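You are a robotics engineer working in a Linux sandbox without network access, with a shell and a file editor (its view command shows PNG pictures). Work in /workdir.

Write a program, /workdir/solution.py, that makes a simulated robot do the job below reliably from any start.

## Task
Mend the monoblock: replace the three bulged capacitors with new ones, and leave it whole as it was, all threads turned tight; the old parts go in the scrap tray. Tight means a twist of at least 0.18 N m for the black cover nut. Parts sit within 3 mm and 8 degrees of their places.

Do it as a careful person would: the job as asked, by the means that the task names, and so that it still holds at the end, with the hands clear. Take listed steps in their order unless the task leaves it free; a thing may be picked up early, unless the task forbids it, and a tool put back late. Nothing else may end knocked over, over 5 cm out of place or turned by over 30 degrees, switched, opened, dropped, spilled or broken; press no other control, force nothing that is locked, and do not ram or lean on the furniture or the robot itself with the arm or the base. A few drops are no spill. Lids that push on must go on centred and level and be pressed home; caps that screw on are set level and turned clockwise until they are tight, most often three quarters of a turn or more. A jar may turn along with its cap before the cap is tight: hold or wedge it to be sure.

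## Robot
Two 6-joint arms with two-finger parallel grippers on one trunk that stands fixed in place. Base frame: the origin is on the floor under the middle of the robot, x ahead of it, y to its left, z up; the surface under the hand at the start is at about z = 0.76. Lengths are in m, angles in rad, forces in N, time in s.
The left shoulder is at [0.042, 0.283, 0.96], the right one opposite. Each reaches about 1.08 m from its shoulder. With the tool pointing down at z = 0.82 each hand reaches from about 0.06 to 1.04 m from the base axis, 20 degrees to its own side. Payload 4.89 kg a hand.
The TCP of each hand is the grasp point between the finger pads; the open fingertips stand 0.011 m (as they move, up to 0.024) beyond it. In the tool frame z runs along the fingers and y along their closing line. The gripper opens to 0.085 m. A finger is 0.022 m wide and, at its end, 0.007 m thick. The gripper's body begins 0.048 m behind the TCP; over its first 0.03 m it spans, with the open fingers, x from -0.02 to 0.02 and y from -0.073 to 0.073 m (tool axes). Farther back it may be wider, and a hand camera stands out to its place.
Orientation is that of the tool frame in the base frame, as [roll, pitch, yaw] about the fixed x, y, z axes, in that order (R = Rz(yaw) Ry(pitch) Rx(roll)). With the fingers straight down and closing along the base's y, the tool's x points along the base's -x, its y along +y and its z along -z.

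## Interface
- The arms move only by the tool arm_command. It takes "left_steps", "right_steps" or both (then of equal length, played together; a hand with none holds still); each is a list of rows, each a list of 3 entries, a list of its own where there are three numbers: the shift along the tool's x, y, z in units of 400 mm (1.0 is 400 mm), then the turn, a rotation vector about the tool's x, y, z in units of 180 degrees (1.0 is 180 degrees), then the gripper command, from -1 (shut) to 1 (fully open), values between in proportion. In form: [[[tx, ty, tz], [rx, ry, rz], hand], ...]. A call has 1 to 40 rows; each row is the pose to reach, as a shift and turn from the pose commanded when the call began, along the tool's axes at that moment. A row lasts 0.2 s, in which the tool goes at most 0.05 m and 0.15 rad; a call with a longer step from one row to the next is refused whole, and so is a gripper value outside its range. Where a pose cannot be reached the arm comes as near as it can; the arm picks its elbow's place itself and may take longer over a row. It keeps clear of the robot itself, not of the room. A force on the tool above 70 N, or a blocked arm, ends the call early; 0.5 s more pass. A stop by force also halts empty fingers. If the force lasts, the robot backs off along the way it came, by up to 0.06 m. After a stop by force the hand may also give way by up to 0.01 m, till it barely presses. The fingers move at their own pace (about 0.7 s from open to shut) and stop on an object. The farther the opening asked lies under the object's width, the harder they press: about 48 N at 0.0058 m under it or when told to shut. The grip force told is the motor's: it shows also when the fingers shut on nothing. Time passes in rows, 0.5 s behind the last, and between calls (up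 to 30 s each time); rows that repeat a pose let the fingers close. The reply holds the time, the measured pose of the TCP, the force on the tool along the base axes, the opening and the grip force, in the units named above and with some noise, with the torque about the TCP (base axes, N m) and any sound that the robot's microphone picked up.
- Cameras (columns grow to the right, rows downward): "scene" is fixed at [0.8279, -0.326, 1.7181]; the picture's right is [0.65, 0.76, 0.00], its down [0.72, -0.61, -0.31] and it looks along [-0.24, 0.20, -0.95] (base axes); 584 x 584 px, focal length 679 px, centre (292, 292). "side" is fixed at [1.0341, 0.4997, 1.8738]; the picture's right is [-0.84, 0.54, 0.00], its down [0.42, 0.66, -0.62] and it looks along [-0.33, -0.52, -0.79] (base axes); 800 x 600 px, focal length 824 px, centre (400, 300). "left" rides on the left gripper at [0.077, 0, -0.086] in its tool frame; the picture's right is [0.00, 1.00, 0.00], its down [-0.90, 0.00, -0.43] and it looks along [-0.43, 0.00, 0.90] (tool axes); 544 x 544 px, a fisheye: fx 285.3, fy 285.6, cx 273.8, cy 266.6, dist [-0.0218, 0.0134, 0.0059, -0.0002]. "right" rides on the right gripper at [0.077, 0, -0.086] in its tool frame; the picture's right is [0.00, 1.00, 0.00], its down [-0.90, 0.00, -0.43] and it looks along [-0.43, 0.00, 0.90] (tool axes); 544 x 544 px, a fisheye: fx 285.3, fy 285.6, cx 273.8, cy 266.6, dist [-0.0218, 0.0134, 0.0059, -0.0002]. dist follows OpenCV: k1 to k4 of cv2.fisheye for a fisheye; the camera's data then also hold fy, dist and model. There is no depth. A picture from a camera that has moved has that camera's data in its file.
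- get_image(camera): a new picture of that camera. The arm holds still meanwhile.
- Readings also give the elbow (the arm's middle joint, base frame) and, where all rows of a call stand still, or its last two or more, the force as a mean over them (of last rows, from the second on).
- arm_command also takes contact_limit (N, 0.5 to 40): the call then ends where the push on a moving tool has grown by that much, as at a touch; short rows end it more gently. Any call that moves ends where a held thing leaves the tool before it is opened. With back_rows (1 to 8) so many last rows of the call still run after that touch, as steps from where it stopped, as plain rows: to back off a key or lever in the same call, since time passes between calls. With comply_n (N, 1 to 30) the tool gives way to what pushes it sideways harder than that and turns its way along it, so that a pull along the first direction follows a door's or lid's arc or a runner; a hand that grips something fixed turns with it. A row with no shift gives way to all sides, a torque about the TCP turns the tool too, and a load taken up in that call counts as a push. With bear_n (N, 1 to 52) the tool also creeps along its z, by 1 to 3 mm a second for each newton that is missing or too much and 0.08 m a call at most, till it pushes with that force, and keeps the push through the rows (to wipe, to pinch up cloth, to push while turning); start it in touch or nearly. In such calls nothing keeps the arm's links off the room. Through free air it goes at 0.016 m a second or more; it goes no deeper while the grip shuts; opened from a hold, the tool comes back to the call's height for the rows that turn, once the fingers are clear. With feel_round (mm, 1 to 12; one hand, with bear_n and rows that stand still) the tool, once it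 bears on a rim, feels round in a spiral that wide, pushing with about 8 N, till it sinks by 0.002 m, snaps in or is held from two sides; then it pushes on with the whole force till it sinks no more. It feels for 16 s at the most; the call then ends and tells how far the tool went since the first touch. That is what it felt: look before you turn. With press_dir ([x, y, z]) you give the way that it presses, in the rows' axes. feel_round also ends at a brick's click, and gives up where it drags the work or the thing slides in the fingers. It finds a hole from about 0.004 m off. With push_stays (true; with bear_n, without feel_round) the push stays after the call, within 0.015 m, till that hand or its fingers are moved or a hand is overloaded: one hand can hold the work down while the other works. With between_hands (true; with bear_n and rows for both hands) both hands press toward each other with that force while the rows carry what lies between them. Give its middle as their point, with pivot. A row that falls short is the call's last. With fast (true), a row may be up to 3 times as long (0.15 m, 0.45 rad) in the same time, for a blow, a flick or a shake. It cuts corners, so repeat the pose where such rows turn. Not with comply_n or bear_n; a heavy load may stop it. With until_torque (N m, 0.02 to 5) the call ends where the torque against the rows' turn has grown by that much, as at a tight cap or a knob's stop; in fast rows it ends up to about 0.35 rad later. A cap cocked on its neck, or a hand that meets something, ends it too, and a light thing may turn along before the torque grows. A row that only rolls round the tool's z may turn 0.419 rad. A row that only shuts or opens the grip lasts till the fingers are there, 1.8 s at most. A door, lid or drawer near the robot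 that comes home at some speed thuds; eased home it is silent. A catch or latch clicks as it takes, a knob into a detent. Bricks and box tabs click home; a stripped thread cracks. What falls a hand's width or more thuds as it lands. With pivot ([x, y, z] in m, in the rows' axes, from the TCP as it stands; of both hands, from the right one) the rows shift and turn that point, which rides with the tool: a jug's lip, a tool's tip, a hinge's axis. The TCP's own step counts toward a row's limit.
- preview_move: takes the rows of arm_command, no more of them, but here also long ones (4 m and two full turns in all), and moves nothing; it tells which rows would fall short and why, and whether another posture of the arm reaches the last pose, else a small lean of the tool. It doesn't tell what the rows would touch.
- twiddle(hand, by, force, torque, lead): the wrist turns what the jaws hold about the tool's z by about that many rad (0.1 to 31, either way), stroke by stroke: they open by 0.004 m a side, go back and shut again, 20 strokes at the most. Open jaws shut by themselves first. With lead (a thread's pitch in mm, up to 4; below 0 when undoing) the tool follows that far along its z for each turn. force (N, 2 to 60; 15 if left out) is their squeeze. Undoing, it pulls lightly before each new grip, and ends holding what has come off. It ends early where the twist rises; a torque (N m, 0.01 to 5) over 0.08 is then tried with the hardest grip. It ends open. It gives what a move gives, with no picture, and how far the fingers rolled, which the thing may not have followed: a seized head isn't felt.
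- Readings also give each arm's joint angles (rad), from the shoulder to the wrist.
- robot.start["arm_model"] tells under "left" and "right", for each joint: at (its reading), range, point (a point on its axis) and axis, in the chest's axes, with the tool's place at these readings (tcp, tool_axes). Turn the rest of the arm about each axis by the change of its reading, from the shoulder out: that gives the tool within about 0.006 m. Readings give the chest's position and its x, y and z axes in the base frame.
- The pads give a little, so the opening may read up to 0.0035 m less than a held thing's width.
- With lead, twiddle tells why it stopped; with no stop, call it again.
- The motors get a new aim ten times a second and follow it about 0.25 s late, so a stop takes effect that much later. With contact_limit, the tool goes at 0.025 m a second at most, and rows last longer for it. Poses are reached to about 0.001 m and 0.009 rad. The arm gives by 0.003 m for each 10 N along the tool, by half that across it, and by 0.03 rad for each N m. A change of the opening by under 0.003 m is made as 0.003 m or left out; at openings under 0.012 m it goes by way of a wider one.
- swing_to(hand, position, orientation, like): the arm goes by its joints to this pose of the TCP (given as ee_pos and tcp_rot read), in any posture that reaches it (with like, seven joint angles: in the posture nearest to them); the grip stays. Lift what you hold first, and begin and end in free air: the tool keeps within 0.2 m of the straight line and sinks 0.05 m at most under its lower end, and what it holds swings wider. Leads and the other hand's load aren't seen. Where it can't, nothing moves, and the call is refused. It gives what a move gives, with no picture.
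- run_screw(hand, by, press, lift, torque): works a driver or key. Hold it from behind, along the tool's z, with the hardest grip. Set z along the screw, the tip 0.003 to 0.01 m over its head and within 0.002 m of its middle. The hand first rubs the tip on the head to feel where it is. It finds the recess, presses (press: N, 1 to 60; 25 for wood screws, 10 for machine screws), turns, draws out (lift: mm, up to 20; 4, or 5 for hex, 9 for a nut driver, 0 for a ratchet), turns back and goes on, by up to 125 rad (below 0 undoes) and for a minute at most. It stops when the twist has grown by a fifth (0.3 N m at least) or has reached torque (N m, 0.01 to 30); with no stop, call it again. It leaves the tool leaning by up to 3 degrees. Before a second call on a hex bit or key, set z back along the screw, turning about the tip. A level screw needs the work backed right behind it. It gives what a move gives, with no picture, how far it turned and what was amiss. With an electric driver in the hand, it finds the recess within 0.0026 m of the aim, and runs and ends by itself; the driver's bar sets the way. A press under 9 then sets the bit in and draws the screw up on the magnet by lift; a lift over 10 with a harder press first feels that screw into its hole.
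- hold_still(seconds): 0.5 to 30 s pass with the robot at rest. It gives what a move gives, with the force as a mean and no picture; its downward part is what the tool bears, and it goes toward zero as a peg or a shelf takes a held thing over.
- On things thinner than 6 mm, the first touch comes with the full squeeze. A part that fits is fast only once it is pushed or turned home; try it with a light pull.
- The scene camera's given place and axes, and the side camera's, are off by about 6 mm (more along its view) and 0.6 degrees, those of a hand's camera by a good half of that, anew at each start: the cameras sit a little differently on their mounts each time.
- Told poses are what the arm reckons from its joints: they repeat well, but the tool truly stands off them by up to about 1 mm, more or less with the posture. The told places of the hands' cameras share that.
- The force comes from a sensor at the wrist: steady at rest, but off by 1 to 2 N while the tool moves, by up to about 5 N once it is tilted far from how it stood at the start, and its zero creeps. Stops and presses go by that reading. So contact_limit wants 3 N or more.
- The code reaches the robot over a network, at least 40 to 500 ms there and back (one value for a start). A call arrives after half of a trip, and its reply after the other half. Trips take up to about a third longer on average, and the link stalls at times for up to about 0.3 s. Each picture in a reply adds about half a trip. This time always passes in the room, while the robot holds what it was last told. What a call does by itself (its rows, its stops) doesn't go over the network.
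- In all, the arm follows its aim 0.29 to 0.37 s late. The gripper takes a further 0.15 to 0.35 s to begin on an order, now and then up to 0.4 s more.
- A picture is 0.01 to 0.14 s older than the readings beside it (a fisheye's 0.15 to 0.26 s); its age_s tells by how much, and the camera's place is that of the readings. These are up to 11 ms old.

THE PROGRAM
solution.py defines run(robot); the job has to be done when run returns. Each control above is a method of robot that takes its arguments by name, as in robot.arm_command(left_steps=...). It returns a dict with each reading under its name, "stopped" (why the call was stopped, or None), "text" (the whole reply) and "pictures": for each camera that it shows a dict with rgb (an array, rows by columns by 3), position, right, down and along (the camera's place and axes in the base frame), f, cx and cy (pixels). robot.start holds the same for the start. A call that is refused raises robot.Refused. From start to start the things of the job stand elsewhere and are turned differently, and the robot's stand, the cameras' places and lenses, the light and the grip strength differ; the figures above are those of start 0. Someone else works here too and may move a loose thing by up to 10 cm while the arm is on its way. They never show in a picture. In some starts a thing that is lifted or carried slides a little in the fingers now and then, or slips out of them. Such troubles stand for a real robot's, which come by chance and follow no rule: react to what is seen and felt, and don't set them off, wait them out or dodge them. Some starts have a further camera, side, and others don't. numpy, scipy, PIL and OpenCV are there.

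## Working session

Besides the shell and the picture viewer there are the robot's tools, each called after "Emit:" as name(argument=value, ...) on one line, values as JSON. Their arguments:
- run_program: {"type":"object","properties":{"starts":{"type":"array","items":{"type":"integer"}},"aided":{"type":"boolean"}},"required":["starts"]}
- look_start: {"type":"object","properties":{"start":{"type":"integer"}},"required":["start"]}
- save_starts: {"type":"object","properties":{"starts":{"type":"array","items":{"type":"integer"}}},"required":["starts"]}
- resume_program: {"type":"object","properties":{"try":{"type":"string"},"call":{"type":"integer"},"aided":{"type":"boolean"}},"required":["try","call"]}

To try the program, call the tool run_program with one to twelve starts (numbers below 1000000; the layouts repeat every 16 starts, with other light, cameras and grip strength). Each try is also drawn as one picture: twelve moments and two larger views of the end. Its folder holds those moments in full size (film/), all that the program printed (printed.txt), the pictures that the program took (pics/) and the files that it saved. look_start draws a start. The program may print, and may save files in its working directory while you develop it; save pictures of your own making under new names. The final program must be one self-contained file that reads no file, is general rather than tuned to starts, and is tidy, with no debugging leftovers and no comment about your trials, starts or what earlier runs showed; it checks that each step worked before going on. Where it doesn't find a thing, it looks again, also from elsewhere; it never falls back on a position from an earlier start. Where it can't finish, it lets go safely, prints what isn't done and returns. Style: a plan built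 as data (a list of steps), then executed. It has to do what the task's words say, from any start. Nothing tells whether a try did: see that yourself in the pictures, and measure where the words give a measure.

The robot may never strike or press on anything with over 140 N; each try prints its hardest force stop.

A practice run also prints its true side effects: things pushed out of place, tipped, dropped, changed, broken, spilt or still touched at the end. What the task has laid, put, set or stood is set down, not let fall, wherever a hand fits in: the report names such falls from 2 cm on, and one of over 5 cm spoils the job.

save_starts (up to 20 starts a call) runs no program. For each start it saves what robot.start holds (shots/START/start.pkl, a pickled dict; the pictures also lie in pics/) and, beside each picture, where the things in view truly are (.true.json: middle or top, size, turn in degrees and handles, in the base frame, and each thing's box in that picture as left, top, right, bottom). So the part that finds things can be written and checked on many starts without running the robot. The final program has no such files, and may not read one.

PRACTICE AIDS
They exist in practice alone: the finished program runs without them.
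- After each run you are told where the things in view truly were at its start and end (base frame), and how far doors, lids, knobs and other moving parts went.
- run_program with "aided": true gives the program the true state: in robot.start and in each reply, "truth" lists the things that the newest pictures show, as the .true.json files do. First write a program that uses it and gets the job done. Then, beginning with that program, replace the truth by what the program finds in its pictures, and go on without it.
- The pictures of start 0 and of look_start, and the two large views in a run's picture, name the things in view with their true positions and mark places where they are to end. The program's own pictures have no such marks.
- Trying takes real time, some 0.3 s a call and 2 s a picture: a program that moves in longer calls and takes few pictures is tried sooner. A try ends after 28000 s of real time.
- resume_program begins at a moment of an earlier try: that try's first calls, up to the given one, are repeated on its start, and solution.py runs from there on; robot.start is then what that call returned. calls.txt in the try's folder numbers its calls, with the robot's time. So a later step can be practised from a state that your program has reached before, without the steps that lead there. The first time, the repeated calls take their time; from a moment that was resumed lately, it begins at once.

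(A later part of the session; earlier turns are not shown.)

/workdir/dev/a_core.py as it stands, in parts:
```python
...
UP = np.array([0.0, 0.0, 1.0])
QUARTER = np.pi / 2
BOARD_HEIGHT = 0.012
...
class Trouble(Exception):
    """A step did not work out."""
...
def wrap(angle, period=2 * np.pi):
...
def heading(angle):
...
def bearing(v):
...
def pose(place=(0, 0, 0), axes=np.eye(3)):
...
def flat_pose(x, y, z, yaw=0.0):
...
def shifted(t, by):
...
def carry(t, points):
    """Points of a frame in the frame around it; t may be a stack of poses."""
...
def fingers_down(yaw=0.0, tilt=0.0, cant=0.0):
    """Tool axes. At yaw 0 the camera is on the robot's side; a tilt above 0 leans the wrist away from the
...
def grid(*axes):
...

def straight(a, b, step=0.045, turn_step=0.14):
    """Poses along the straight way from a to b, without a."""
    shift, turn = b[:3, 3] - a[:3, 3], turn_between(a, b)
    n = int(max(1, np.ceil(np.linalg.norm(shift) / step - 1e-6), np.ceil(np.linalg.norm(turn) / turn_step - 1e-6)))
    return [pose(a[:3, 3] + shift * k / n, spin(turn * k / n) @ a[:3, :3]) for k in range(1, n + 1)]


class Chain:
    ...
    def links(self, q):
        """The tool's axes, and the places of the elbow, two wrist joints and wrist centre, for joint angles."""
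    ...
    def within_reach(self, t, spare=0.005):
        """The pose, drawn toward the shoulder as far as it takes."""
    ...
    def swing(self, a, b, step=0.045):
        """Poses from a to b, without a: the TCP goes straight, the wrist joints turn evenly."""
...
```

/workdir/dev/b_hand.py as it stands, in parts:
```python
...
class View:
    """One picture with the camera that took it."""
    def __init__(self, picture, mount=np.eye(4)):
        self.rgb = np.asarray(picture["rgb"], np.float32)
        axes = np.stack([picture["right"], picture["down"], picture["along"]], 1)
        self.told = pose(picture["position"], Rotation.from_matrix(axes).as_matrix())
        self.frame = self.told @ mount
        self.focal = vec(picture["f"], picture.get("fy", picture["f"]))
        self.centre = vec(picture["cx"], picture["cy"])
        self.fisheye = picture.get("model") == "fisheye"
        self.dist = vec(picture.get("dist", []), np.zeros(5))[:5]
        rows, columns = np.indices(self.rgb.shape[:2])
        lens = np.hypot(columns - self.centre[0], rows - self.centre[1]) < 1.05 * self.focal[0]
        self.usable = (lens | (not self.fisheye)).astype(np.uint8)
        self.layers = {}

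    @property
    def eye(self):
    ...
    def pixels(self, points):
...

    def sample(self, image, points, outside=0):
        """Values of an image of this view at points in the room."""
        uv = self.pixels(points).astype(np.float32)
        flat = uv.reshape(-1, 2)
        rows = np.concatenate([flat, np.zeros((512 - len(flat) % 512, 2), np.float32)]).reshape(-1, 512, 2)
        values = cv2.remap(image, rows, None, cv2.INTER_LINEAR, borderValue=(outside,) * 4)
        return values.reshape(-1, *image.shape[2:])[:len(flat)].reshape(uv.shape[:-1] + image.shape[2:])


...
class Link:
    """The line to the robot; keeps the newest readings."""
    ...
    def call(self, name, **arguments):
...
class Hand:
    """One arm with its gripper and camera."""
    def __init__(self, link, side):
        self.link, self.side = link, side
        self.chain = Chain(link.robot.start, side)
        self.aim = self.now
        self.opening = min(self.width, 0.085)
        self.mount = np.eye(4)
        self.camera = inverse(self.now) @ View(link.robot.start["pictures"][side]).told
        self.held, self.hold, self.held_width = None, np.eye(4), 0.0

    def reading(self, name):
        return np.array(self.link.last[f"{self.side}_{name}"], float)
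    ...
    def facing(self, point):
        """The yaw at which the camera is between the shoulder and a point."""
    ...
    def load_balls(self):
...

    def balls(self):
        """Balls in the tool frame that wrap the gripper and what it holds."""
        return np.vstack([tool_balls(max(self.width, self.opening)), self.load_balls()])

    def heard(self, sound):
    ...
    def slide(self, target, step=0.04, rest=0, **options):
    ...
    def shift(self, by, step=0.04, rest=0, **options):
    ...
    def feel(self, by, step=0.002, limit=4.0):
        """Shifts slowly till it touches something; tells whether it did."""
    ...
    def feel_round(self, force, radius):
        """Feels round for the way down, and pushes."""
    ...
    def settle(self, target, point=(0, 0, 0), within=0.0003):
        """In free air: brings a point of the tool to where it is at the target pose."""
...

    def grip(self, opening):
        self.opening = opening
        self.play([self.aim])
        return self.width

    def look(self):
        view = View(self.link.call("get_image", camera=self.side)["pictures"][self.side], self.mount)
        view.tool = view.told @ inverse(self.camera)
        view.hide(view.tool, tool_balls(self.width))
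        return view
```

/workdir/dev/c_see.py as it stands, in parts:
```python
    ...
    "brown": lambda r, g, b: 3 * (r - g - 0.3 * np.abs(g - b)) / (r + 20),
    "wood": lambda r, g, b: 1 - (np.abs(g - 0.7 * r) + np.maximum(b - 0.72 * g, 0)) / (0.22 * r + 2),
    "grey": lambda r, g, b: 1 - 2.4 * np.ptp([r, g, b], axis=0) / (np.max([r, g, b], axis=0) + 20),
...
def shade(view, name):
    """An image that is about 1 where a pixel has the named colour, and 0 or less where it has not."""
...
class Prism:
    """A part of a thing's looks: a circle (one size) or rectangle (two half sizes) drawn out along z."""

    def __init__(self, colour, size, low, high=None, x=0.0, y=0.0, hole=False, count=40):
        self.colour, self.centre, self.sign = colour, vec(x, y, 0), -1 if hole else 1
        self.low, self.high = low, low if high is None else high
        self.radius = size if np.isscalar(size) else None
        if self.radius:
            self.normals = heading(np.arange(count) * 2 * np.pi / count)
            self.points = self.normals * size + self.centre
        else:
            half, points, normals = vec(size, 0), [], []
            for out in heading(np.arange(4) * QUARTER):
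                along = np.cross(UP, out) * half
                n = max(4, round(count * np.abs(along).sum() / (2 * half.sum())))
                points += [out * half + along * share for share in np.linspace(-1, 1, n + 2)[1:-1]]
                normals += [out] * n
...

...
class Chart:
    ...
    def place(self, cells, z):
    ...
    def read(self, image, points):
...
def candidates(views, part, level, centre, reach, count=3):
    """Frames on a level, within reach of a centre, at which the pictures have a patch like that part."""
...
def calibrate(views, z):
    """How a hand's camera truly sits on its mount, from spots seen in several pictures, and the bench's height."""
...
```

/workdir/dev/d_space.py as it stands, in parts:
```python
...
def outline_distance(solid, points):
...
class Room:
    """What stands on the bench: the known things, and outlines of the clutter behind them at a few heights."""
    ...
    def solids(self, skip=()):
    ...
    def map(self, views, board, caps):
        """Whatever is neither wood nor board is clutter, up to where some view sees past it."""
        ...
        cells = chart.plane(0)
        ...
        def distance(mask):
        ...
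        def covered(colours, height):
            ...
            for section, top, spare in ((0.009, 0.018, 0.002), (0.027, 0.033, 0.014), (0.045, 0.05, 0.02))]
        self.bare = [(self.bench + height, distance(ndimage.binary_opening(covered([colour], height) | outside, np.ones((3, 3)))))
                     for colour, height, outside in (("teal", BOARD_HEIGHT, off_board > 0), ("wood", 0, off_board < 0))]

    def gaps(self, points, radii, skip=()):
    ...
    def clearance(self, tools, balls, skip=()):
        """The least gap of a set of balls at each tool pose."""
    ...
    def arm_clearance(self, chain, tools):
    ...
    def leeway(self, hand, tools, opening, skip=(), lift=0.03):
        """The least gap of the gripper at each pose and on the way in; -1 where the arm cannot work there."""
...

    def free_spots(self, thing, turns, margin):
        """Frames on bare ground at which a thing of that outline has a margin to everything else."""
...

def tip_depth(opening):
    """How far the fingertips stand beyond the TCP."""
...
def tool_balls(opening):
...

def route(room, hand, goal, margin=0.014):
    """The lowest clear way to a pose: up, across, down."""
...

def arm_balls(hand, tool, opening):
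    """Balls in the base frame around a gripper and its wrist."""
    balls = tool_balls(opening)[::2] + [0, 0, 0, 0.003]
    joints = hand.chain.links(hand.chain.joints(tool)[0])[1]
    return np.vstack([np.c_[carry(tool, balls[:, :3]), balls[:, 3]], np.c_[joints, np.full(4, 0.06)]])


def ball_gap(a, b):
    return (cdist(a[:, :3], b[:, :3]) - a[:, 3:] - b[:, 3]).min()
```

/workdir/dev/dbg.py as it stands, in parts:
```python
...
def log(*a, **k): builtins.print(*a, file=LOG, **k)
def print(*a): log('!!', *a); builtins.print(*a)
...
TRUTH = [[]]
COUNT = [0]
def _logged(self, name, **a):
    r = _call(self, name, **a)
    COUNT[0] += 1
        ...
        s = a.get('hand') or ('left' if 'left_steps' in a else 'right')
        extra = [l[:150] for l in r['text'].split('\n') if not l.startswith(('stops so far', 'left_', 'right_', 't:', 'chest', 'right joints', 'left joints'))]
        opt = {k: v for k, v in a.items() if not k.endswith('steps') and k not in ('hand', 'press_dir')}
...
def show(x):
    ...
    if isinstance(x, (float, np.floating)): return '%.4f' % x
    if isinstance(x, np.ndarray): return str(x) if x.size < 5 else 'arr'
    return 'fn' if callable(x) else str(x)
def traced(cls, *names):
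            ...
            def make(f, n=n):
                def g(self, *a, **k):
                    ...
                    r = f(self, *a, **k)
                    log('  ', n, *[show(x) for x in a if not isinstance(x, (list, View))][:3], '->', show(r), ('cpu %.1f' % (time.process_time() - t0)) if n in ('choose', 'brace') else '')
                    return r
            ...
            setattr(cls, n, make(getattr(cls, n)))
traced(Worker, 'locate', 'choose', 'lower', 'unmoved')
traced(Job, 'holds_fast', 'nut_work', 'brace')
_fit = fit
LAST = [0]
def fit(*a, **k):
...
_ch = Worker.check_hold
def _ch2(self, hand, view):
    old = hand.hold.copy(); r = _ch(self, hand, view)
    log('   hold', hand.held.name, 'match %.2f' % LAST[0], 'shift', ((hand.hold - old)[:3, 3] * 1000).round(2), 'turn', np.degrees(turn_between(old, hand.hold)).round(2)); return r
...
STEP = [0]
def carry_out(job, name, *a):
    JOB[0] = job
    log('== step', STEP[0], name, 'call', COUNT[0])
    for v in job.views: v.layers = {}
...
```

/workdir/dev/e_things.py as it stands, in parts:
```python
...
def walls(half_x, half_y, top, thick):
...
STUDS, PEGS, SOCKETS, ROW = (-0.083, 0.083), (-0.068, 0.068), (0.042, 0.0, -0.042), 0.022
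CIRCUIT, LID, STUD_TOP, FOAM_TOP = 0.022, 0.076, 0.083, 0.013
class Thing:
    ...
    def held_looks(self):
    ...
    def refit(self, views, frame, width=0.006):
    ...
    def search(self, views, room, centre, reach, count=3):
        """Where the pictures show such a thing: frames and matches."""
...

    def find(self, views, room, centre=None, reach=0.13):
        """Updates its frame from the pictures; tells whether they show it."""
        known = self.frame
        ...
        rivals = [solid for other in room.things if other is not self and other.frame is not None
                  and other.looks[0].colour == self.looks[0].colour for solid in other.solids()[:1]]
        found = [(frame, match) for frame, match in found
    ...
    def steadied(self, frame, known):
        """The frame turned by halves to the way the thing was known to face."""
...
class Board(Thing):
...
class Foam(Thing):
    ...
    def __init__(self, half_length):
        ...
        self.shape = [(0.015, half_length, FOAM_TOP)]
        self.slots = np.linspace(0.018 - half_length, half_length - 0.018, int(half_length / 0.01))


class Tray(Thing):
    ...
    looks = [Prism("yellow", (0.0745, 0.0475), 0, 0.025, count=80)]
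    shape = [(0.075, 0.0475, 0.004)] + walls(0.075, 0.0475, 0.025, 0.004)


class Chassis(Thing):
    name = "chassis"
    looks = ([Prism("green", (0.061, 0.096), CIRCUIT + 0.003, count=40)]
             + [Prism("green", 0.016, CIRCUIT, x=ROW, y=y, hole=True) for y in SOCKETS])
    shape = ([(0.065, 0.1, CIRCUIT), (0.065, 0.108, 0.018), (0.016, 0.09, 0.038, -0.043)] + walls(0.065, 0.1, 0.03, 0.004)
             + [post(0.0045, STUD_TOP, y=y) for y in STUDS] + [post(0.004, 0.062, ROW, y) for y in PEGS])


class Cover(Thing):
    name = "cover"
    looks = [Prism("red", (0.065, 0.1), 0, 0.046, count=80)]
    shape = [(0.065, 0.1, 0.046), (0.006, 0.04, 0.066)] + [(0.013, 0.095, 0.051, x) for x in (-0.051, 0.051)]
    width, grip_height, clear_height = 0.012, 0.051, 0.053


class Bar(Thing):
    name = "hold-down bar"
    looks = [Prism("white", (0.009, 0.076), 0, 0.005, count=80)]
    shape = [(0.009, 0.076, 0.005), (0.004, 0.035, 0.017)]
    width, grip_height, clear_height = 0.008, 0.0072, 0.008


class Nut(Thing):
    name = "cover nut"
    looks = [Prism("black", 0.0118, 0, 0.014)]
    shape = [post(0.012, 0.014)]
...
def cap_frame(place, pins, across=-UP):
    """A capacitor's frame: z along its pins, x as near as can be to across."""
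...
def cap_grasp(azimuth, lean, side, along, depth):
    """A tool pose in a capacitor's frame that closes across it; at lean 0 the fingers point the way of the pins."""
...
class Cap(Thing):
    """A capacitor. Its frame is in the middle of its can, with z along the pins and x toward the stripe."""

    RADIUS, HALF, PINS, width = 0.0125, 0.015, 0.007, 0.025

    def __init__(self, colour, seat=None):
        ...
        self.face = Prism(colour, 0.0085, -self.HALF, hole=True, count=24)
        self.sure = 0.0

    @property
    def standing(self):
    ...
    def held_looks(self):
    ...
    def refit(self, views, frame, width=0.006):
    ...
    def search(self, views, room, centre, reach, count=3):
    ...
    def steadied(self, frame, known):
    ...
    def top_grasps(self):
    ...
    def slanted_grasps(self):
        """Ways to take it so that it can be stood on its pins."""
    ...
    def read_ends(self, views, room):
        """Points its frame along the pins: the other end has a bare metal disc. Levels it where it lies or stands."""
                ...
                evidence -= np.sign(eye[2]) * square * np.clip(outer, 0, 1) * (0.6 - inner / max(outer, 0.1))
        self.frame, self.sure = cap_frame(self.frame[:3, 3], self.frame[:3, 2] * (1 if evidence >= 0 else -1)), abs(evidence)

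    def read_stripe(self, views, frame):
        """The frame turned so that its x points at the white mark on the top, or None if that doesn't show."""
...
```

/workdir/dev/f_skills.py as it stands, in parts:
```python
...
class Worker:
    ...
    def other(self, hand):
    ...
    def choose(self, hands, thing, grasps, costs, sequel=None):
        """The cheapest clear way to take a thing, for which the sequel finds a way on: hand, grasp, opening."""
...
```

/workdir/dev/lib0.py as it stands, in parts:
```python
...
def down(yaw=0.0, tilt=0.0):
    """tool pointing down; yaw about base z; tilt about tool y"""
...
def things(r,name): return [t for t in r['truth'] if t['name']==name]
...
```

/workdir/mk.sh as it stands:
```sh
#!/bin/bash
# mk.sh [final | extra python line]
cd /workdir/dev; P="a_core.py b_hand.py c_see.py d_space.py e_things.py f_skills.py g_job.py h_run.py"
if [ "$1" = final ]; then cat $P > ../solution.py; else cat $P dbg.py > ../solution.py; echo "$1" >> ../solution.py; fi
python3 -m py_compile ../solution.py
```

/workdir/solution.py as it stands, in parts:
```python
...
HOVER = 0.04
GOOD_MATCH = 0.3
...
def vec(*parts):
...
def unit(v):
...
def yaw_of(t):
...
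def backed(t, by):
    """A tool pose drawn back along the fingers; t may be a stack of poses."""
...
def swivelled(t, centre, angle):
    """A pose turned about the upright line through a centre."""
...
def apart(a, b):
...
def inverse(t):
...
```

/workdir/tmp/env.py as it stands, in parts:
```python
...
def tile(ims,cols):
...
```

```bash
cd /workdir/dev; cp -r . ../dev_bak1; python3 - <<'E'
import re
def sub(f,a,b,n=1):
    s=open(f).read(); assert s.count(a)>=1,(f,a); open(f,'w').write(s.replace(a,b) if n==0 else s.replace(a,b,n))
# core
sub('a_core.py','''def straight(a, b,''','''def spread(frames, places):
    """Each of the frames shifted to each of the places."""
    frames = np.tile(frames, (len(places), 1, 1, 1))
    frames[..., :3, 3] += places[:, None]
    return frames.reshape(-1, 4, 4)


def straight(a, b,''')
sub('a_core.py','''    def sample(self, image''','''    def hide_hull(self, points):
        cv2.fillConvexPoly(self.usable, cv2.convexHull(self.pixels(points).astype(np.int32)), 0)

    def sample(self, image''') if False else None
sub('b_hand.py','''    def sample(self, image''','''    def hide_load(self, balls):
        """Marks all that lies behind a held thing as not usable."""
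        points = carry(self.tool, (balls[:, None, :3] + 2 * balls[:, None, 3:] * grid(*[(-0.6, 0.6)] * 3)).reshape(-1, 3))
        cv2.fillConvexPoly(self.usable, cv2.convexHull(self.pixels(points).astype(np.int32)), 0)

    def sample(self, image''')
sub('b_hand.py','''        self.layers = {}
''','''        self.layers, self.tool = {}, None
''')
# see
sub('c_see.py','''"wood": lambda r, g, b: 1 - (np.abs(g - 0.7 * r) + np.maximum(b - 0.72 * g, 0)) / (0.22 * r + 2),''',
'''"wood": lambda r, g, b: np.minimum(1 - (np.abs(g - 0.7 * r) + np.maximum(b - 0.72 * g, 0)) / (0.22 * r + 2), (r - b - 12) / 30),''')
sub('c_see.py','''hole=False, count=40):''','''hole=False, count=40, sides=(0, 1, 2, 3)):''')
sub('c_see.py','''for out in heading(np.arange(4) * QUARTER):''','''for out in heading(np.array(sides) * QUARTER):''')
# space
sub('d_space.py','''        self.bare = [(self.bench + height, distance(ndimage.binary_opening(covered([colour], height) | outside, np.ones((3, 3)))))
                     for colour, height, outside in (("teal", BOARD_HEIGHT, off_board > 0), ("wood", 0, off_board < 0))]
''','''        beside = (off_board > 0) & (np.abs(cells[..., 0] - board.frame[0, 3]) < 0.115)
        self.bare = [(self.bench + height, distance(ndimage.binary_opening(covered(colours, height) | ~area, np.ones((3, 3)))))
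                     for colours, height, area in ((["teal", "white"], BOARD_HEIGHT, off_board < 0), (["wood"], 0, beside))]
''')
s=open('d_space.py').read()
a=s.index('    def free_spots'); b=s.index('def tip_depth')
s=s[:a]+'''    def free_spots(self, rim, turns, margin):
        """Frames on bare ground at which a thing with that rim has a margin to everything else."""
        outline = np.unique(np.vstack([rim * [share, share, 0] for share in (1, 0.66, 0.33, 0)]).round(4), axis=0)
        spots = []
        for level, bare in self.bare:
            places = self.chart.place(np.argwhere(bare[::5, ::5] > np.abs(outline).max(0)[:2].min() + 0.006) * 5, level)
            frames = spread([flat_pose(0, 0, 0, turn) for turn in turns], places)
            frames = frames[self.chart.read(bare, carry(frames, outline)).min(1, initial=1) > 0.006]
            for solid in self.solids():
                if solid[6] > level + 0.003:
                    frames = frames[outline_distance(solid, carry(frames, outline)).min(1, initial=1) > margin]
            spots.append(frames)
        return np.concatenate(spots)


'''+s[b:]
a=s.index('def route(')
s=s[:a]+'''def arm_balls(hand, tool, opening):
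    """Balls in the base frame around a gripper and its wrist."""
    balls = tool_balls(opening)[::2] + [0, 0, 0, 0.003]
    joints = hand.chain.links(hand.chain.joints(tool)[0])[1]
    return np.vstack([np.c_[carry(tool, balls[:, :3]), balls[:, 3]], np.c_[joints, np.full(4, 0.06)]])


def ball_gap(a, b):
    return (cdist(a[:, :3], b[:, :3]) - a[:, 3:] - b[:, 3]).min()


def route(room, hand, goal, other_arm, margin=0.014):
    """The lowest clear way to a pose: up, across, down. Near its ends it may be as tight as they are."""
    chain, start, balls = hand.chain, hand.aim, hand.balls()
    ends = np.array([start[:3, 3], goal[:3, 3]])
    tight = np.minimum(room.clearance([start, goal], balls) - 0.001, margin)
    for level in ends[:, 2].min() + np.arange(0, 0.24, 0.012):
        a, b = (shifted(t, UP * max(0, level - t[2, 3])) for t in (start, goal))
        path, legs = [start], []
        for leg, poses in enumerate((straight(start, a, 0.03), chain.swing(a, b), straight(b, goal, 0.03))):
            for t in poses:
                t = goal if np.allclose(t, goal) else chain.within_reach(t, 0.003)
                path += straight(path[-1], t, 0.048, 0.147) if not np.allclose(t, path[-1], atol=1e-5) else []
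            path += path[-1:] if len(path) > len(legs) + 1 else []
            legs += [leg] * (len(path) - len(legs) - 1)
        if not legs:
            return [goal]
        tools, legs = map(np.array, zip(*[(t, leg) for a, b, leg in zip(path, path[1:], legs) for t in straight(a, b, 0.008, 0.05)]))
        across = (np.maximum(tight, 0) + 0.005 + 0.3 * cdist(tools[:, :2, 3], ends[:, :2])).min(1).clip(None, margin)
        if ((chain.joints(tools)[1] > 0).all() and (room.arm_clearance(chain, tools) > 0).all()
                and (room.clearance(tools, balls) >= np.choose(legs, [tight[0], across, tight[1]])).all()
                and all(ball_gap(arm_balls(hand, t, hand.opening), other_arm) > 0.004 for t in path[1:])):
            return path[1:]
    raise Trouble("there is no clear way for the arm")
'''
open('d_space.py','w').write(s)
# things
sub('e_things.py','''    looks = ([Prism("green", (0.061, 0.096), CIRCUIT + 0.003, count=40)]
             + [Prism("green", 0.016, CIRCUIT, x=ROW, y=y, hole=True) for y in SOCKETS])
''','''    looks = ([Prism("green", (0.06, 0.095), 0.03, count=80, sides=(0, 2)), Prism("black", (0.06, 0.1), 0.03, count=100, sides=(1, 3))]
             + [Prism("green", 0.017, CIRCUIT + 0.0006, x=ROW, y=y, hole=True, count=14) for y in SOCKETS])
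''')
sub('e_things.py','''for y in PEGS])
''','''for y in PEGS])

    def socket(self, views, y):
        """A capacitor's seat in an empty socket, with x toward the socket's white half."""
        ways = heading(np.arange(36) * np.pi / 18)
        points = carry(self.frame, np.vstack([ways * r for r in (0.009, 0.012, 0.015)]) + (ROW, y, CIRCUIT))
        green = np.max([view.sample(shade(view, "green"), points) * view.sample(view.usable, points) for view in views], 0)
        mark = -np.clip(green, 0, 0.6).reshape(3, -1).mean(0) @ ways / len(ways)
        if np.linalg.norm(mark) < 0.06:
            raise Trouble("the white mark of a socket is not to be seen")
        return cap_frame((ROW, y, CIRCUIT + Cap.HALF), -UP, heading(bearing(mark) - wrap(bearing(mark), QUARTER)))

    def rests(self, y):
        """Tool poses in which shut fingers bear on the bare strip beside a socket, the best lever first."""
        ways = grid((-0.004, -0.012, -0.02), np.arange(-0.06, 0.07, 0.012), np.arange(12) * np.pi / 6, (-0.35, -0.5, -0.65, 0.45, 0.65))
        ways = ways[np.abs(ways[:, 1] - y) < 0.06]
        ways = ways[np.argsort(-2 * ways[:, 0] + 0.6 * np.abs(ways[:, 1] - y) + 0.03 * np.abs(ways[:, 3]))]
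        return self.frame @ np.array([pose((x, y, CIRCUIT), fingers_down(yaw, tilt)) @ pose((0.011 * np.sign(tilt), 0, -tip_depth(0)))
                                      for x, y, yaw, tilt in ways])
''')
sub('e_things.py','''Prism("black", 0.0118, 0, 0.014)''','''Prism("black", 0.012, 0.0048, 0.014)''')
sub('e_things.py','''        self.slots = np.linspace(0.018 - half_length, half_length - 0.018, int(half_length / 0.01))
''','''        self.slots = grid([0], np.linspace(0.018 - half_length, half_length - 0.018, int(half_length / 0.01)), [FOAM_TOP])

    def berths(self):
        """Frames of a capacitor that stands with its pins in the slot."""
        return self.frame @ spread([Cap.upright(QUARTER), Cap.upright(-QUARTER)], self.slots)
''')
sub('e_things.py','''walls(0.075, 0.0475, 0.025, 0.004)
''','''walls(0.075, 0.0475, 0.025, 0.004)
    floor = grid(np.arange(-0.066, 0.067, 0.002), np.arange(-0.038, 0.039, 0.002), [0.004])

    def contents(self, views):
        """The points of its floor, 2 mm apart, that something lies on."""
        points = carry(self.frame, self.floor + UP * Cap.RADIUS)
        seen = np.array([view.sample(view.usable, points) for view in views])
        yellow = np.array([view.sample(shade(view, "yellow"), points) > 0.25 for view in views])
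        return self.floor[seen.any(0) & ~(yellow & (seen > 0)).any(0)]
''')
sub('e_things.py','''    RADIUS, HALF, PINS, width = 0.0125, 0.015, 0.007, 0.025
''','''    RADIUS, HALF, PINS = 0.0125, 0.015, 0.007
    width, clear_height = 2 * RADIUS, PINS
''')
sub('e_things.py','''        self.sure = 0.0

''','''        self.tries = 0

    @classmethod
    def upright(cls, yaw):
        """Its frame where the can stands on the origin."""
        return cap_frame(UP * cls.HALF, -UP, heading(yaw))

    @classmethod
    def lying(cls, yaw, hold):
        """Its frame where it lies on the origin, rolled so that the hand that holds it is above it."""
        return cap_frame(UP * cls.RADIUS, heading(yaw)) @ flat_pose(0, 0, 0, -bearing(hold[2, :3]))

''')
sub('e_things.py','''        self.frame, self.sure = cap_frame(self.frame[:3, 3], self.frame[:3, 2] * (1 if evidence >= 0 else -1)), abs(evidence)
''','''        self.frame = cap_frame(self.frame[:3, 3], self.frame[:3, 2] * (1 if evidence >= 0 else -1))
''')
sub('e_things.py','''    def find(self, views, room, centre=None, reach=0.13):
        """Updates its frame from the pictures; tells whether they show it."""''','''    def find(self, views, room, centre=None, reach=0.13, outside=()):
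        """Updates its frame from the pictures; tells whether they show it, outside the things named."""''')
sub('e_things.py','''                  and other.looks[0].colour == self.looks[0].colour for solid''','''                  and (other in outside or other.looks[0].colour == self.looks[0].colour) for solid''')
E
python3 - <<'E'
import numpy as np,os
os.chdir('/workdir'); exec(open('tmp/env.py').read())
for t in (-0.5,0.5):
    T=pose((0,0,0),fingers_down(0,t)) @ pose((0.011 * np.sign(t), 0, -tip_depth(0)))
    print(t,carry(T,[(0.011,0,tip_depth(0)),(-0.011,0,tip_depth(0))]))
E
```

```text
-0.5 [[0.     0.     0.    ]
 [0.0193 0.     0.0105]]
0.5 [[-0.0193  0.      0.0105]
 [ 0.      0.      0.    ]]
```

```bash
cd /workdir; grep -l "feel_round" runs/*/printed.txt runs/*/calls.txt 2>/dev/null | head; for f in $(grep -l "sank" runs/*/printed.txt runs/*/log.txt 2>/dev/null | head -3); do echo $f; grep -B3 -A5 "sank" $f | cut -c1-260 | head -24; done
```

```text
runs/012_start0/log.txt
  settle [0.1303 0.208  0.1698] [-1.4187  1.9479  3.4568]
   [59] 66.6 R n6 [0.7536, -0.2578, 0.8162] [3.14, -0.915, 1.044] F [2.0, -1.4, -0.3] T [0.14, 0.07, 0.33] w 0.0245 29.7 {'contact_limit': 3} ['stops so far: 2, the hardest at 70 N', "stopped in row 6 (right hand): the force on the tool changed by as much as w
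FOAM [ 0.7609 -0.2451  0.8045]
   [60] 74.5 R n3 [0.751, -0.2583, 0.8131] [3.119, -0.928, 1.082] F [2.3, -2.1, -0.2] T [0.23, -0.03, 0.3] w 0.0245 29.5 {'bear_n': 6, 'feel_round': 5, 'press_dir': [np.float64(-0.7925625868748545), np.float64(-0.0009711847384085703), np.float64(0.609789802051
FEEL [ 0.7582 -0.2454  0.8016]
   [61] pic right
      T new capacitor [0.756, -0.249, 0.801] [0.025, 0.025, 0.037] -107.0 17 [0.779, 0.823]
      T new capacitor [0.845, -0.19, 0.778] [0.025, 0.025, 0.037] -49.0 180 [0.76, 0.797]
      T new capacitor [0.646, -0.161, 0.785] [0.025, 0.025, 0.037] 46.0 90 [0.771, 0.798]
```

```bash
cd /workdir; grep -n "feel_round\|bear_n" runs/*/log.txt | cut -c1-60 | head; grep -A1 -B1 "bear_n" runs/012_start0/log.txt | cut -c1-900 | head -12; grep -B2 -A4 "snap" runs/01[012]*/log.txt runs/00*/log.txt runs/00*/printed.txt 2>/dev/null | cut -c1-330 | head -24
```

```text
runs/012_start0/log.txt:125:   [60] 74.5 R n3 [0.751, -0.258
runs/012_start0/log.txt:187:   [91] 114.7 R n16 [0.7423, -0.
runs/012_start16/log.txt:125:   [60] 91.6 R n3 [0.7578, -0.2
runs/012_start16/log.txt:191:   [93] 148.4 R n16 [0.7442, -0
FOAM [ 0.7609 -0.2451  0.8045]
   [60] 74.5 R n3 [0.751, -0.2583, 0.8131] [3.119, -0.928, 1.082] F [2.3, -2.1, -0.2] T [0.23, -0.03, 0.3] w 0.0245 29.5 {'bear_n': 6, 'feel_round': 5, 'press_dir': [np.float64(-0.7925625868748545), np.float64(-0.0009711847384085703), np.float64(0.6097898020518567)]} ['the right tool went since the first touch: [-0.0024, -0.0003, -0.003]', 'stops so far: 2, the hardest at 70 N', 'stopped in row 3 (right hand): it sank and bears again, or is held from two sides; the commanded pose is now the measured one']
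FEEL [ 0.7582 -0.2454  0.8016]
--
FOAM [ 0.7609 -0.2003  0.8055]
   [91] 114.7 R n16 [0.7423, -0.2091, 0.8162] [-3.138, -0.906, 0.644] F [1.8, 0.0, 2.4] T [-0.06, 0.1, 0.3] w 0.0248 29.5 {'bear_n': 3, 'comply_n': 3, 'press_dir': [np.float64(-0.7882746700023471), np.float64(0.004671893508818803), np.float64(0.6153057923047147)]} ['stops so far: 4, the hardest at 75 N']
SLIDE [ 0.7536 -0.2001  0.8049]
```

```bash
cd /workdir/dev; cat > f_skills.py <<'E'


# ---------------------------------------------------------------- handling

class Worker:
    """Both arms at the bench: going, looking, picking up and setting down."""

    def __init__(self, robot, things):
        self.link = Link(robot)
        self.hands = self.right, self.left = Hand(self.link, "right"), Hand(self.link, "left")
        self.room = Room(0.76, things)
        self.dice = np.random.default_rng(0)

    def other(self, hand):
        return self.left if hand is self.right else self.right

    def nearest(self, point):
        return min(self.hands, key=lambda hand: np.linalg.norm(point - hand.chain.base))

    def park(self, hand):
        place = pose((0.5, np.sign(hand.chain.base[1]) * 0.45, self.room.bench + 0.29), fingers_down())
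        if apart(hand.aim, place) > 0.02:
            self.go(hand, place, alone=False)

    def go(self, hand, goal, alone=True):
        other = self.other(hand)
        if alone:
            self.park(other)
        if np.linalg.norm(hand.aim[:3, 3] - hand.now[:3, 3]) > 0.002 and abs(hand.push) < 3:
            hand.aim = pose(hand.now[:3, 3], hand.aim[:3, :3])
        if stopped := hand.play(route(self.room, hand, goal, arm_balls(other, other.now, other.width))):
            raise Trouble(f"the {hand.side} arm was stopped on its way: {stopped}")

    # ---- looking

    def circle(self, hand, point, rise):
        """Pictures of a point from three sides."""
        if not hand.held:
            hand.opening = 0.085
        above = pose(point + UP * rise, fingers_down(hand.facing(point)))
        for _ in range(30):
            above = hand.chain.within_reach(above, 0.006)
            tools = [swivelled(above, above[:3, 3], turn) for turn in np.linspace(-2, 2, 11)]
            if self.room.clearance(tools, hand.balls()).min() > 0.012:
                break
            above = shifted(above, UP * 0.008)
        if abs(wrap(yaw_of(hand.aim) - yaw_of(tools[0]))) > abs(wrap(yaw_of(hand.aim) - yaw_of(tools[-1]))):
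            tools.reverse()
        self.go(hand, tools[0])
        views = [hand.look()]
        for part in (tools[1:6], tools[6:]):
            hand.play(part + part[-1:])
            views.append(hand.look())
        for view in views if hand.held else []:
            view.hide_load(hand.load_balls())
        return views

    def locate(self, hand, thing, spot=None, rise=0.05, outside=()):
        """Finds a thing from close by, above a spot of it; from higher up if it is not where it was."""
        higher = 0.0
        for _ in range(6):
            known = thing.frame
            views = self.circle(hand, thing.middle() if spot is None else carry(known, spot), rise + higher)
            if not thing.find(views, self.room, reach=0.13 + higher, outside=outside):
                higher += 0.07
            elif higher or apart(known, thing.frame) > 0.02:
                higher = 0.0
            else:
                return views
            if higher > 0.15:
                break
        raise Trouble(f"the {thing.name} is not to be seen")

    def sight(self, thing, view):
        """The thing's frame as one picture shows it; None if it is not where it is known to be."""
        frame, match = fit([view], thing.looks, thing.frame, (0.005, 0.005, 0.0001, 0, 0, 0.05), 0.006, np.eye(3))
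        return frame if match > 0.6 * GOOD_MATCH and apart(frame, thing.frame) < 0.003 else None

    def check_hold(self, hand):
        """Measures how the held thing sits in the fingers. Returns the picture."""
        view, slack = hand.look(), (0.003, 0.0002, 0.0015, 0.003, 0.04, 0.003)
        frame, match = fit([view], hand.held.held_looks(), view.tool @ hand.hold, slack, 0.006, view.tool[:3, :3])
        if match > GOOD_MATCH:
            hand.hold = inverse(view.tool) @ frame
        return view

    # ---- picking up

    def choose(self, hands, thing, grasps, costs, sequel=None):
        """The cheapest clear way to take a thing, for which the sequel finds a way on: hand, grasp, opening."""
        options = []
        spans = np.array([thing.span(grasp) for grasp in grasps])
        for rank, hand in enumerate(hands):
            for span in np.unique(spans):
                for play, cost in ((0.013, 0.0), (0.005, 0.25)):
                    k = np.flatnonzero(spans == span)
                    tools = thing.frame @ grasps[k]
                    gaps = self.room.leeway(hand, tools, span + play, [thing], thing.clear_height + 0.016)
                    prices = (costs[k] + cost + 0.5 * rank + 120 * np.maximum(0.004 - gaps, 0)
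                              + 0.03 * np.abs(hand.chain.joints(tools)[0][:, 5]) + 0.1 * self.dice.random(len(k)))
                    options += [(price, hand, grasps[i], span + play) for price, i, gap in zip(prices, k, gaps) if gap > 0.0003]
        for _, hand, grasp, opening in sorted(options, key=lambda option: option[0])[:60]:
            if sequel is None or sequel(hand, grasp):
                return hand, grasp, opening
        return None

    def hover(self, hand, thing, grasp, opening):
        """Goes before a thing and makes sure that it is still there."""
        hand.opening = opening
        self.go(hand, backed(thing.frame @ grasp, HOVER))
        if self.sight(thing, hand.look()) is None:
            raise Trouble(f"the {thing.name} is no longer where it was")

    def take_hold(self, hand, thing, grasp):
        """From hovering: goes in, gently, and shuts the fingers on the thing."""
        target, span = thing.frame @ grasp, thing.span(grasp)
        tips = UP * tip_depth(span)
        hand.settle(backed(target, HOVER), tips, 0.0012)
        blocked = hand.shift(target[:3, 2] * (HOVER - 0.022), 0.01, contact_limit=5)
        if not blocked:
            hand.settle(backed(target, 0.022), tips, 0.0006)
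            blocked = hand.feel(target[:3, 2] * 0.022, 0.003)
        if blocked:
            if (target[:3, 3] - hand.now[:3, 3]) @ target[:3, 2] > 0.0025:
                raise Trouble(f"something is in the fingers' way to the {thing.name}")
            hand.shift(UP * 0.001)
        hand.unladen = hand.push
        if not hand.pinch(span):
            raise Trouble(f"the fingers did not close on the {thing.name}")
        hand.hold = inverse(grasp)
        hand.hold[[0, 2], 3] = (inverse(hand.now) @ thing.frame)[[0, 2], 3]

    def lift(self, hand, thing, by, limit=15, step=0.004):
        """Lifts what the fingers grip; lets it back if it does not come free."""
        start, was = hand.aim, (thing.frame, thing.mounted)
        hand.held, hand.held_width, thing.frame, thing.mounted = thing, hand.width, None, False
        stopped = hand.shift(UP * by, step, contact_limit=limit)
        if stopped and not hand.heard("pop") or hand.push < hand.unladen - 8:
            hand.held, (thing.frame, thing.mounted) = None, was
            hand.slide(start, step, contact_limit=limit)
            raise Trouble(f"the {thing.name} does not come free")

    def pick(self, thing, hand, grasp, opening):
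        self.hover(hand, thing, grasp, opening)
        self.take_hold(hand, thing, grasp)
        self.lift(hand, thing, thing.clear_height + 0.012)

    # ---- setting down

    def berths(self, hand, hold, opening, frames, costs, sequel=None):
        """Those of the frames at which the hand can set down a thing that it holds so, the cheapest first."""
        frames = frames[np.argsort(costs)]
        frames = frames[hand.chain.joints(frames @ inverse(hold))[1] > 0.004]
        for batch in np.array_split(frames[:2000], min(len(frames) // 100 + 1, 20)):
            gaps = self.room.leeway(hand, pose(UP * 0.004) @ batch @ inverse(hold), opening)
            yield from (frame for frame in batch[gaps > 0.004] if sequel is None or sequel(frame))

    def bring(self, hand, frame, above):
        """Carries the held thing to above a frame. Returns a picture of what is around it."""
        self.go(hand, hand.chain.within_reach(shifted(frame @ inverse(hand.hold), UP * above), 0.002))
        view = self.check_hold(hand)
        view.hide_load(hand.load_balls())
        return view

    def lower(self, hand, frame, clear=0.0):
        """Lowers the held thing to a frame till it bears. Returns how far above the frame that was."""
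        near = shifted(frame @ inverse(hand.hold), UP * (clear + 0.005))
        hand.slide(shifted(near, (hand.aim[:3, 3] - near[:3, 3]) * [0, 0, 1]))
        hand.unladen = hand.push
        if not hand.slide(near, 0.005, contact_limit=5):
            hand.settle(near, hand.hold[:3, 3])
            hand.feel(-UP * (clear + 0.013), 0.0015, 3.0)
        return hand.load_above(frame)

    def release(self, hand, frame):
        """Opens the fingers and draws them back."""
        thing, hand.held = hand.held, None
        thing.frame = frame
        hand.relax()
        hand.grip(hand.width + 0.012)
        hand.slide(hand.chain.within_reach(backed(hand.aim, HOVER), 0.002), 0.014)

    def set_down(self, hand, frames, costs, sequel=None, base=None, clear=0.0):
        """Sets the held thing down at one of the frames, which may lie on a base. Tells whether one would do."""
        tried = []
        for frame in self.berths(hand, hand.hold, hand.width + 0.016, frames, costs, sequel):
            if len(tried) < 4 and all(apart(frame, other) > 0.015 for other in tried):
                tried.append(frame)
                view = self.bring(hand, frame, clear + 0.02)
                if base and (seen := self.sight(base, view)) is not None:
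                    frame = seen @ inverse(base.frame) @ frame
                elif base:
                    known = base.frame
                    self.locate(hand, base)
                    if apart(known, base.frame) > 0.002:
                        raise Trouble(f"the {base.name} is no longer where it was")
                    self.bring(hand, frame, clear + 0.02)
                if abs(self.lower(hand, frame, clear)) < 0.004:
                    self.release(hand, frame)
                    return True
                hand.shift(UP * 0.015)
        return False
E
python3 - <<'E'
def sub(f,a,b,n=1):
    s=open(f).read(); assert s.count(a)>=1,(f,a); open(f,'w').write(s.replace(a,b) if n==0 else s.replace(a,b,n))
sub('b_hand.py','''        self.held, self.hold, self.held_width = None, np.eye(4), 0.0
''','''        self.held, self.hold, self.held_width = None, np.eye(4), 0.0
        self.unladen = self.push
''')
sub('b_hand.py','''    def balls(self):''','''    def load_above(self, frame):
        return (self.now @ self.hold)[2, 3] - frame[2, 3]

    def balls(self):''')
sub('b_hand.py','''    def grip(self, opening):
        self.opening = opening
        self.play([self.aim])
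        return self.width
''','''    def relax(self):
        """Takes the strain off the arm."""
        self.slide(pose(self.now[:3, 3], self.aim[:3, :3]))

    def press(self, force):
        """Feels its way down and bears on what it meets."""
        self.unladen = self.push
        if not self.feel(-UP * 0.022):
            raise Trouble("the fingers found nothing to bear on")
        for _ in range(5):
            if (lack := force - (self.push - self.unladen)) < 4:
                return
            self.shift(-UP * lack / 3500, 0.003, rest=1)
        raise Trouble("what the fingers bear on gives way")

    def holds_fast(self):
        """A light pull at what the fingers grip."""
        self.relax()
        start = self.aim
        self.shift(UP * 0.0025, rest=2)
        if self.push > self.unladen - 2.2:
            return False
        self.slide(start)
        return True

    def grip(self, opening):
        self.opening = opening
        self.play([self.aim])

    def pinch(self, width):
        """Grips hard; tells whether something of that width is between the fingers."""
        self.grip(width - 0.007 if width > 0.015 else 0.0)
        return abs(self.width - width + 0.0005) < 0.0028
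''')
E
cat > g_job.py <<'E'


# ---------------------------------------------------------------- the job

SURVEY = [(-0.14, 0.27, 0.27, 0.0, 0.0), (-0.19, 0.13, 0.22, 0.1, -0.5), (-0.12, 0.03, 0.27, 0.8, 0.1),
          (-0.03, 0.27, 0.22, 1.4, -0.45), (0.0, 0.12, 0.29, 1.7, 0.45), (0.11, 0.04, 0.26, 2.8, 0.5),
          (0.10, 0.24, 0.25, 2.7, 0.1), (-0.02, 0.42, 0.25, 2.0, -0.1)]
LEAD = 0.001 / (2 * np.pi)
TIGHT = 0.27


class Job(Worker):
    def __init__(self, robot):
        self.board, self.tray, self.foams = Board(), Tray(), [Foam(0.065), Foam(0.03)]
        self.chassis, self.cover, self.bar = Chassis(pose()), Cover(pose(UP * 0.03)), Bar(pose((ROW, 0, 0.054)))
        self.nuts = [Nut(pose((0, y, LID))) for y in STUDS]
        self.bulged = [Cap("brown", shifted(Cap.upright(QUARTER), (ROW, y, CIRCUIT))) for y in SOCKETS]
        self.spares, self.views = [], []
        super().__init__(robot, [self.board, self.tray, self.chassis, self.cover, self.bar] + self.foams + self.nuts + self.bulged)

    @property
    def loose(self):
        return [cap for cap in self.spares if not cap.mounted and cap.frame is not None]

    @property
    def fitter(self):
        """The hand that works on the capacitors."""
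        return self.nearest(self.foams[0].middle())

    # ---- finding things

    def follow(self, body):
        """Puts all that is mounted where this part of the monoblock says."""
        base = body.frame @ inverse(body.seat)
        for thing in self.room.things:
            if thing.mounted:
                thing.frame = base @ thing.seat

    def find_monoblock(self, hand, spot, rise=0.05):
        """Finds it from above a spot of the chassis."""
        body = self.cover if self.cover.mounted else self.chassis
        views = self.locate(hand, body, carry(inverse(body.seat), spot), rise)
        self.follow(body)
        return views

    def glance(self):
        """A first, rough place of the monoblock, from the fixed cameras."""
        names = [name for name in ("scene", "side") if name in self.link.robot.start["pictures"]]
        views = [View(self.link.call("get_image", camera=name)["pictures"][name]) for name in names]
        views += [hand.look() for hand in self.hands]
        seeds = candidates(views, self.cover.looks[0], self.room.bench + 0.042, (0.75, 0), (0.3, 0.45), 1)
        if not seeds:
            self.withdraw()
            raise Trouble("the monoblock is not to be seen")
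        self.cover.frame = self.cover.steadied(seeds[0], None)
        self.follow(self.cover)

    def survey(self):
        """Pictures from all round with both hands: they calibrate the cameras and show where everything is."""
        room, sets, middle = self.room, [], self.chassis.frame @ pose(self.dice.normal(0, 0.005, 3))
        for hand in (self.left, self.right):
            side, views = np.sign(hand.chain.base[1]), []
            hand.opening = 0.085
            for x, y, z, yaw, tilt in SURVEY:
                axes = fingers_down(-side * yaw, tilt)
                tool = pose(carry(middle, (x, side * y, z)) - axes @ hand.camera[:3, 3], axes)
                self.go(hand, hand.chain.within_reach(tool, 0.01))
                views.append(hand.look())
            sets.append((hand, views, *calibrate(views, room.bench + 0.005)))
        room.bench, self.views = np.mean([level for *_, level in sets]), []
        for hand, views, mount, level in sets:
            hand.mount = shifted(mount, unit(np.mean([view.told[2, :3] for view in views], 0)) * (room.bench - level))
            for view in views:
                view.frame = view.told @ hand.mount
            self.views += views
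        middle = self.chassis.frame[:3, 3] * [1, 1, 0] + UP * room.bench
        wanted = [(self.cover, 0.042, 0.15), (self.board, 0, 0.2)] + [(thing, 0, (0.25, 0.5)) for thing in [self.tray] + self.foams]
        for thing in room.things:
            thing.frame = None
        for thing, height, reach in wanted:
            if not thing.find(self.views, room, middle + UP * height, reach):
                self.glance()
                raise Trouble(f"the {thing.name} is not to be seen")
        self.follow(self.cover)
        self.note_spares(self.views)
        if len(self.loose) < len(SOCKETS):
            self.hunt()

    def hunt(self):
        """Looks for the new capacitors from close by."""
        views = []
        for place in carry(self.board.frame, grid((0.15, -0.03), (0.24, 0.08, -0.08, -0.24), [0.03])):
            views += self.circle(self.nearest(place), place, 0.12)
        self.note_spares(views)

    def note_spares(self, views):
        """Lists the loose new capacitors anew, and maps the clutter around them."""
        room, fitted = self.room, [cap for cap in self.spares if cap.mounted]
        room.things[:] = [thing for thing in room.things if thing not in self.spares]
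        self.spares = fitted[:]
        for frame, match in Cap("blue").search(views, room, self.board.frame[:3, 3] + [0.06, 0, 0], (0.22, 0.5), 12):
            if match > GOOD_MATCH + 0.05 and all(apart(frame, cap.frame) > 0.015 for cap in fitted):
                self.spares.append(Cap("blue"))
                self.spares[-1].frame = frame
                self.spares[-1].read_ends(views, room)
        room.things += self.spares
        room.map(self.views, self.board, self.loose)

    # ---- the cover, the bar and other loose parts

    def crowding(self, frames, rim, wish):
        """What it costs that a thing with that rim, at each of the frames, lies near the work."""
        costs = 0.3 * (frames[:, 2, 3] < self.room.bench + BOARD_HEIGHT / 2)
        for other in self.loose + self.foams + [self.chassis, self.tray]:
            gap = outline_distance(other.solids()[0], carry(frames, rim)).min(1)
            costs += 4 * np.maximum(wish * (0.4 if other in (self.chassis, self.tray) else 1) - gap, 0)
        return costs

    def put_aside(self, hand, taker=None):
        """Sets the held part down on bare ground, out of the way; within the taker's reach if one is named."""
        thing, now = hand.held, hand.now @ hand.hold
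        rim, home = thing.balls()[:, :3], now[:3, 3].copy()
        turns = np.arange(4) * QUARTER if thing in self.nuts else yaw_of(now) + vec(0, QUARTER, -QUARTER)
        frames = self.room.free_spots(rim, turns, 0.012)
        if thing is not self.cover:
            home[:2] = self.board.frame[0, 3] - 0.085, home[1] + 0.3 * (home[1] - self.chassis.frame[1, 3])
        costs = (np.linalg.norm(frames[:, :3, 3] - home, axis=1) + 0.03 * np.abs(wrap(bearing(frames[:, :3, 0]) - yaw_of(now)))
                 + self.crowding(frames, rim[::3], 0.16 if thing is self.cover else 0.06))
        if taker:
            costs += 10 * np.maximum(np.linalg.norm((frames[:, :3, 3] - taker.chain.base)[:, :2], axis=1) - 0.87, 0)
        if not self.set_down(hand, frames, costs):
            raise Trouble(f"there is no free place for the {thing.name}")
        if self.sight(thing, hand.look()) is None:
            self.locate(hand, thing)

    def fetch(self, hand, thing, **how):
        """Finds a loose part and picks it up; the other hand brings it nearer if need be."""
        for _ in range(3):
            near = np.linalg.norm(thing.middle() - hand.chain.base) < 0.95
            self.locate(hand if near else self.other(hand), thing)
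            if way := self.choose([hand], thing, *thing.grasps(**how)):
                return self.pick(thing, *way)
            if way := self.choose([self.other(hand)], thing, *thing.grasps()):
                self.pick(thing, *way)
                self.put_aside(way[0], hand)
        raise Trouble(f"the {thing.name} lies where the hands cannot take it")

    def hand_for(self, thing, frame):
        """The hand that can best work with a part at a frame."""
        grasps, costs = thing.grasps()
        for limit in np.unique(costs):
            for hand in (self.other(self.fitter), self.fitter):
                if (hand.chain.joints(pose(UP * (thing.clear_height + 0.03)) @ frame @ grasps[costs <= limit])[1] > 0.004).any():
                    return hand
        raise Trouble(f"the {thing.name} is out of reach")

    def take_off(self, thing):
        """Lifts the cover or the bar off the monoblock."""
        hand = self.hand_for(thing, thing.frame)
        self.locate(hand, thing, rise=0.06)
        if thing.mounted:
            if thing is self.bar and carry(inverse(self.chassis.frame), thing.middle())[0] < 0:
                self.turn_about()
            self.follow(thing)
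        if outline_distance(self.chassis.solids()[0], carry(thing.frame, thing.balls()[:, :3])).min() < 0.003:
            if not (way := self.choose([hand], thing, *thing.grasps())):
                raise Trouble(f"the {thing.name} cannot be gripped")
            self.pick(thing, *way)
            self.put_aside(hand)

    def turn_about(self):
        """The sockets have turned out to be on the chassis's other side."""
        half_turn = flat_pose(0, 0, 0, np.pi)
        self.bar.frame = self.bar.frame @ half_turn
        for thing in [self.cover] + self.nuts:
            thing.seat = half_turn @ thing.seat

    def put_back(self, thing):
        """Sets the bar on its pegs or the cover on its studs."""
        hand = self.hand_for(thing, self.chassis.frame @ thing.seat)
        self.find_monoblock(hand, thing.seat[:3, 3] * [1, 1, 0] + UP * CIRCUIT, 0.1)
        self.fetch(hand, thing)
        seat = self.chassis.frame @ thing.seat
        for attempt in range(3):
            self.bring(hand, seat, thing.clear_height + 0.016)
            if self.lower(hand, seat, thing.clear_height) > 0.003 and attempt:
                hand.feel_round(10, 4)
            if hand.load_above(seat) < 0.003:
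                self.release(hand, seat)
                thing.mounted = True
                return
            hand.shift(UP * (thing.clear_height + 0.016 - hand.load_above(seat)))
        raise Trouble(f"the {thing.name} does not go down into its place")

    # ---- nuts

    def nut_work(self, nut):
        """Who turns a nut on its stud, how far the tool leans for that, and half the angle of a stroke."""
        frame = self.chassis.frame @ nut.seat
        near = self.nearest(frame[:3, 3])
        for tilt, half in ((0.0, 2.8), (-0.1, 1.0), (-0.2, 1.0)):
            for hand in (near, self.other(near)):
                tools = [self.nut_pose(hand, nut, frame, tilt, turn) for turn in np.linspace(-half, half, 15)]
                if (self.room.leeway(hand, tools, 0.034, [nut, self.cover, self.chassis]) > 0).all():
                    return hand, tilt, half
        raise Trouble("a cover nut is out of reach")

    def nut_pose(self, hand, nut, frame, tilt, turn):
        return flat_pose(*frame[:3, 3]) @ nut.grasp(hand.facing(frame[:3, 3]) + turn, tilt)

    def wind(self, hand, nut, angle, lead=LEAD, rest=0, **options):
        """Turns the tool about the nut's axis, following the thread. Returns why it stopped early, or None."""
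        start, before = hand.aim, hand.now
        upright = start[2, 2] < -0.9995
        centre = carry(start, (0, 0, 0) if upright else hand.hold[:3, 3])
        turns = vec(np.linspace(0, angle, int(abs(angle) / (0.4 if upright else 0.14)) + 2)[1:], [angle] * rest)
        stopped = hand.play([shifted(swivelled(start, centre, turn), UP * lead * turn) for turn in turns], **options)
        if nut.frame is not None:
            nut.frame = shifted(nut.frame, UP * lead * (angle + wrap(yaw_of(hand.now) - yaw_of(before) - angle)))
        return stopped

    def regrip(self, hand, nut, angle):
        """Turns the open fingers round the nut and grips again. Returns the twist that they read while free."""
        hand.grip(nut.width + 0.009)
        free = hand.twist
        self.wind(hand, nut, angle, 0.0)
        free, hand.unladen = (free + hand.twist) / 2, hand.push
        if not hand.pinch(nut.width):
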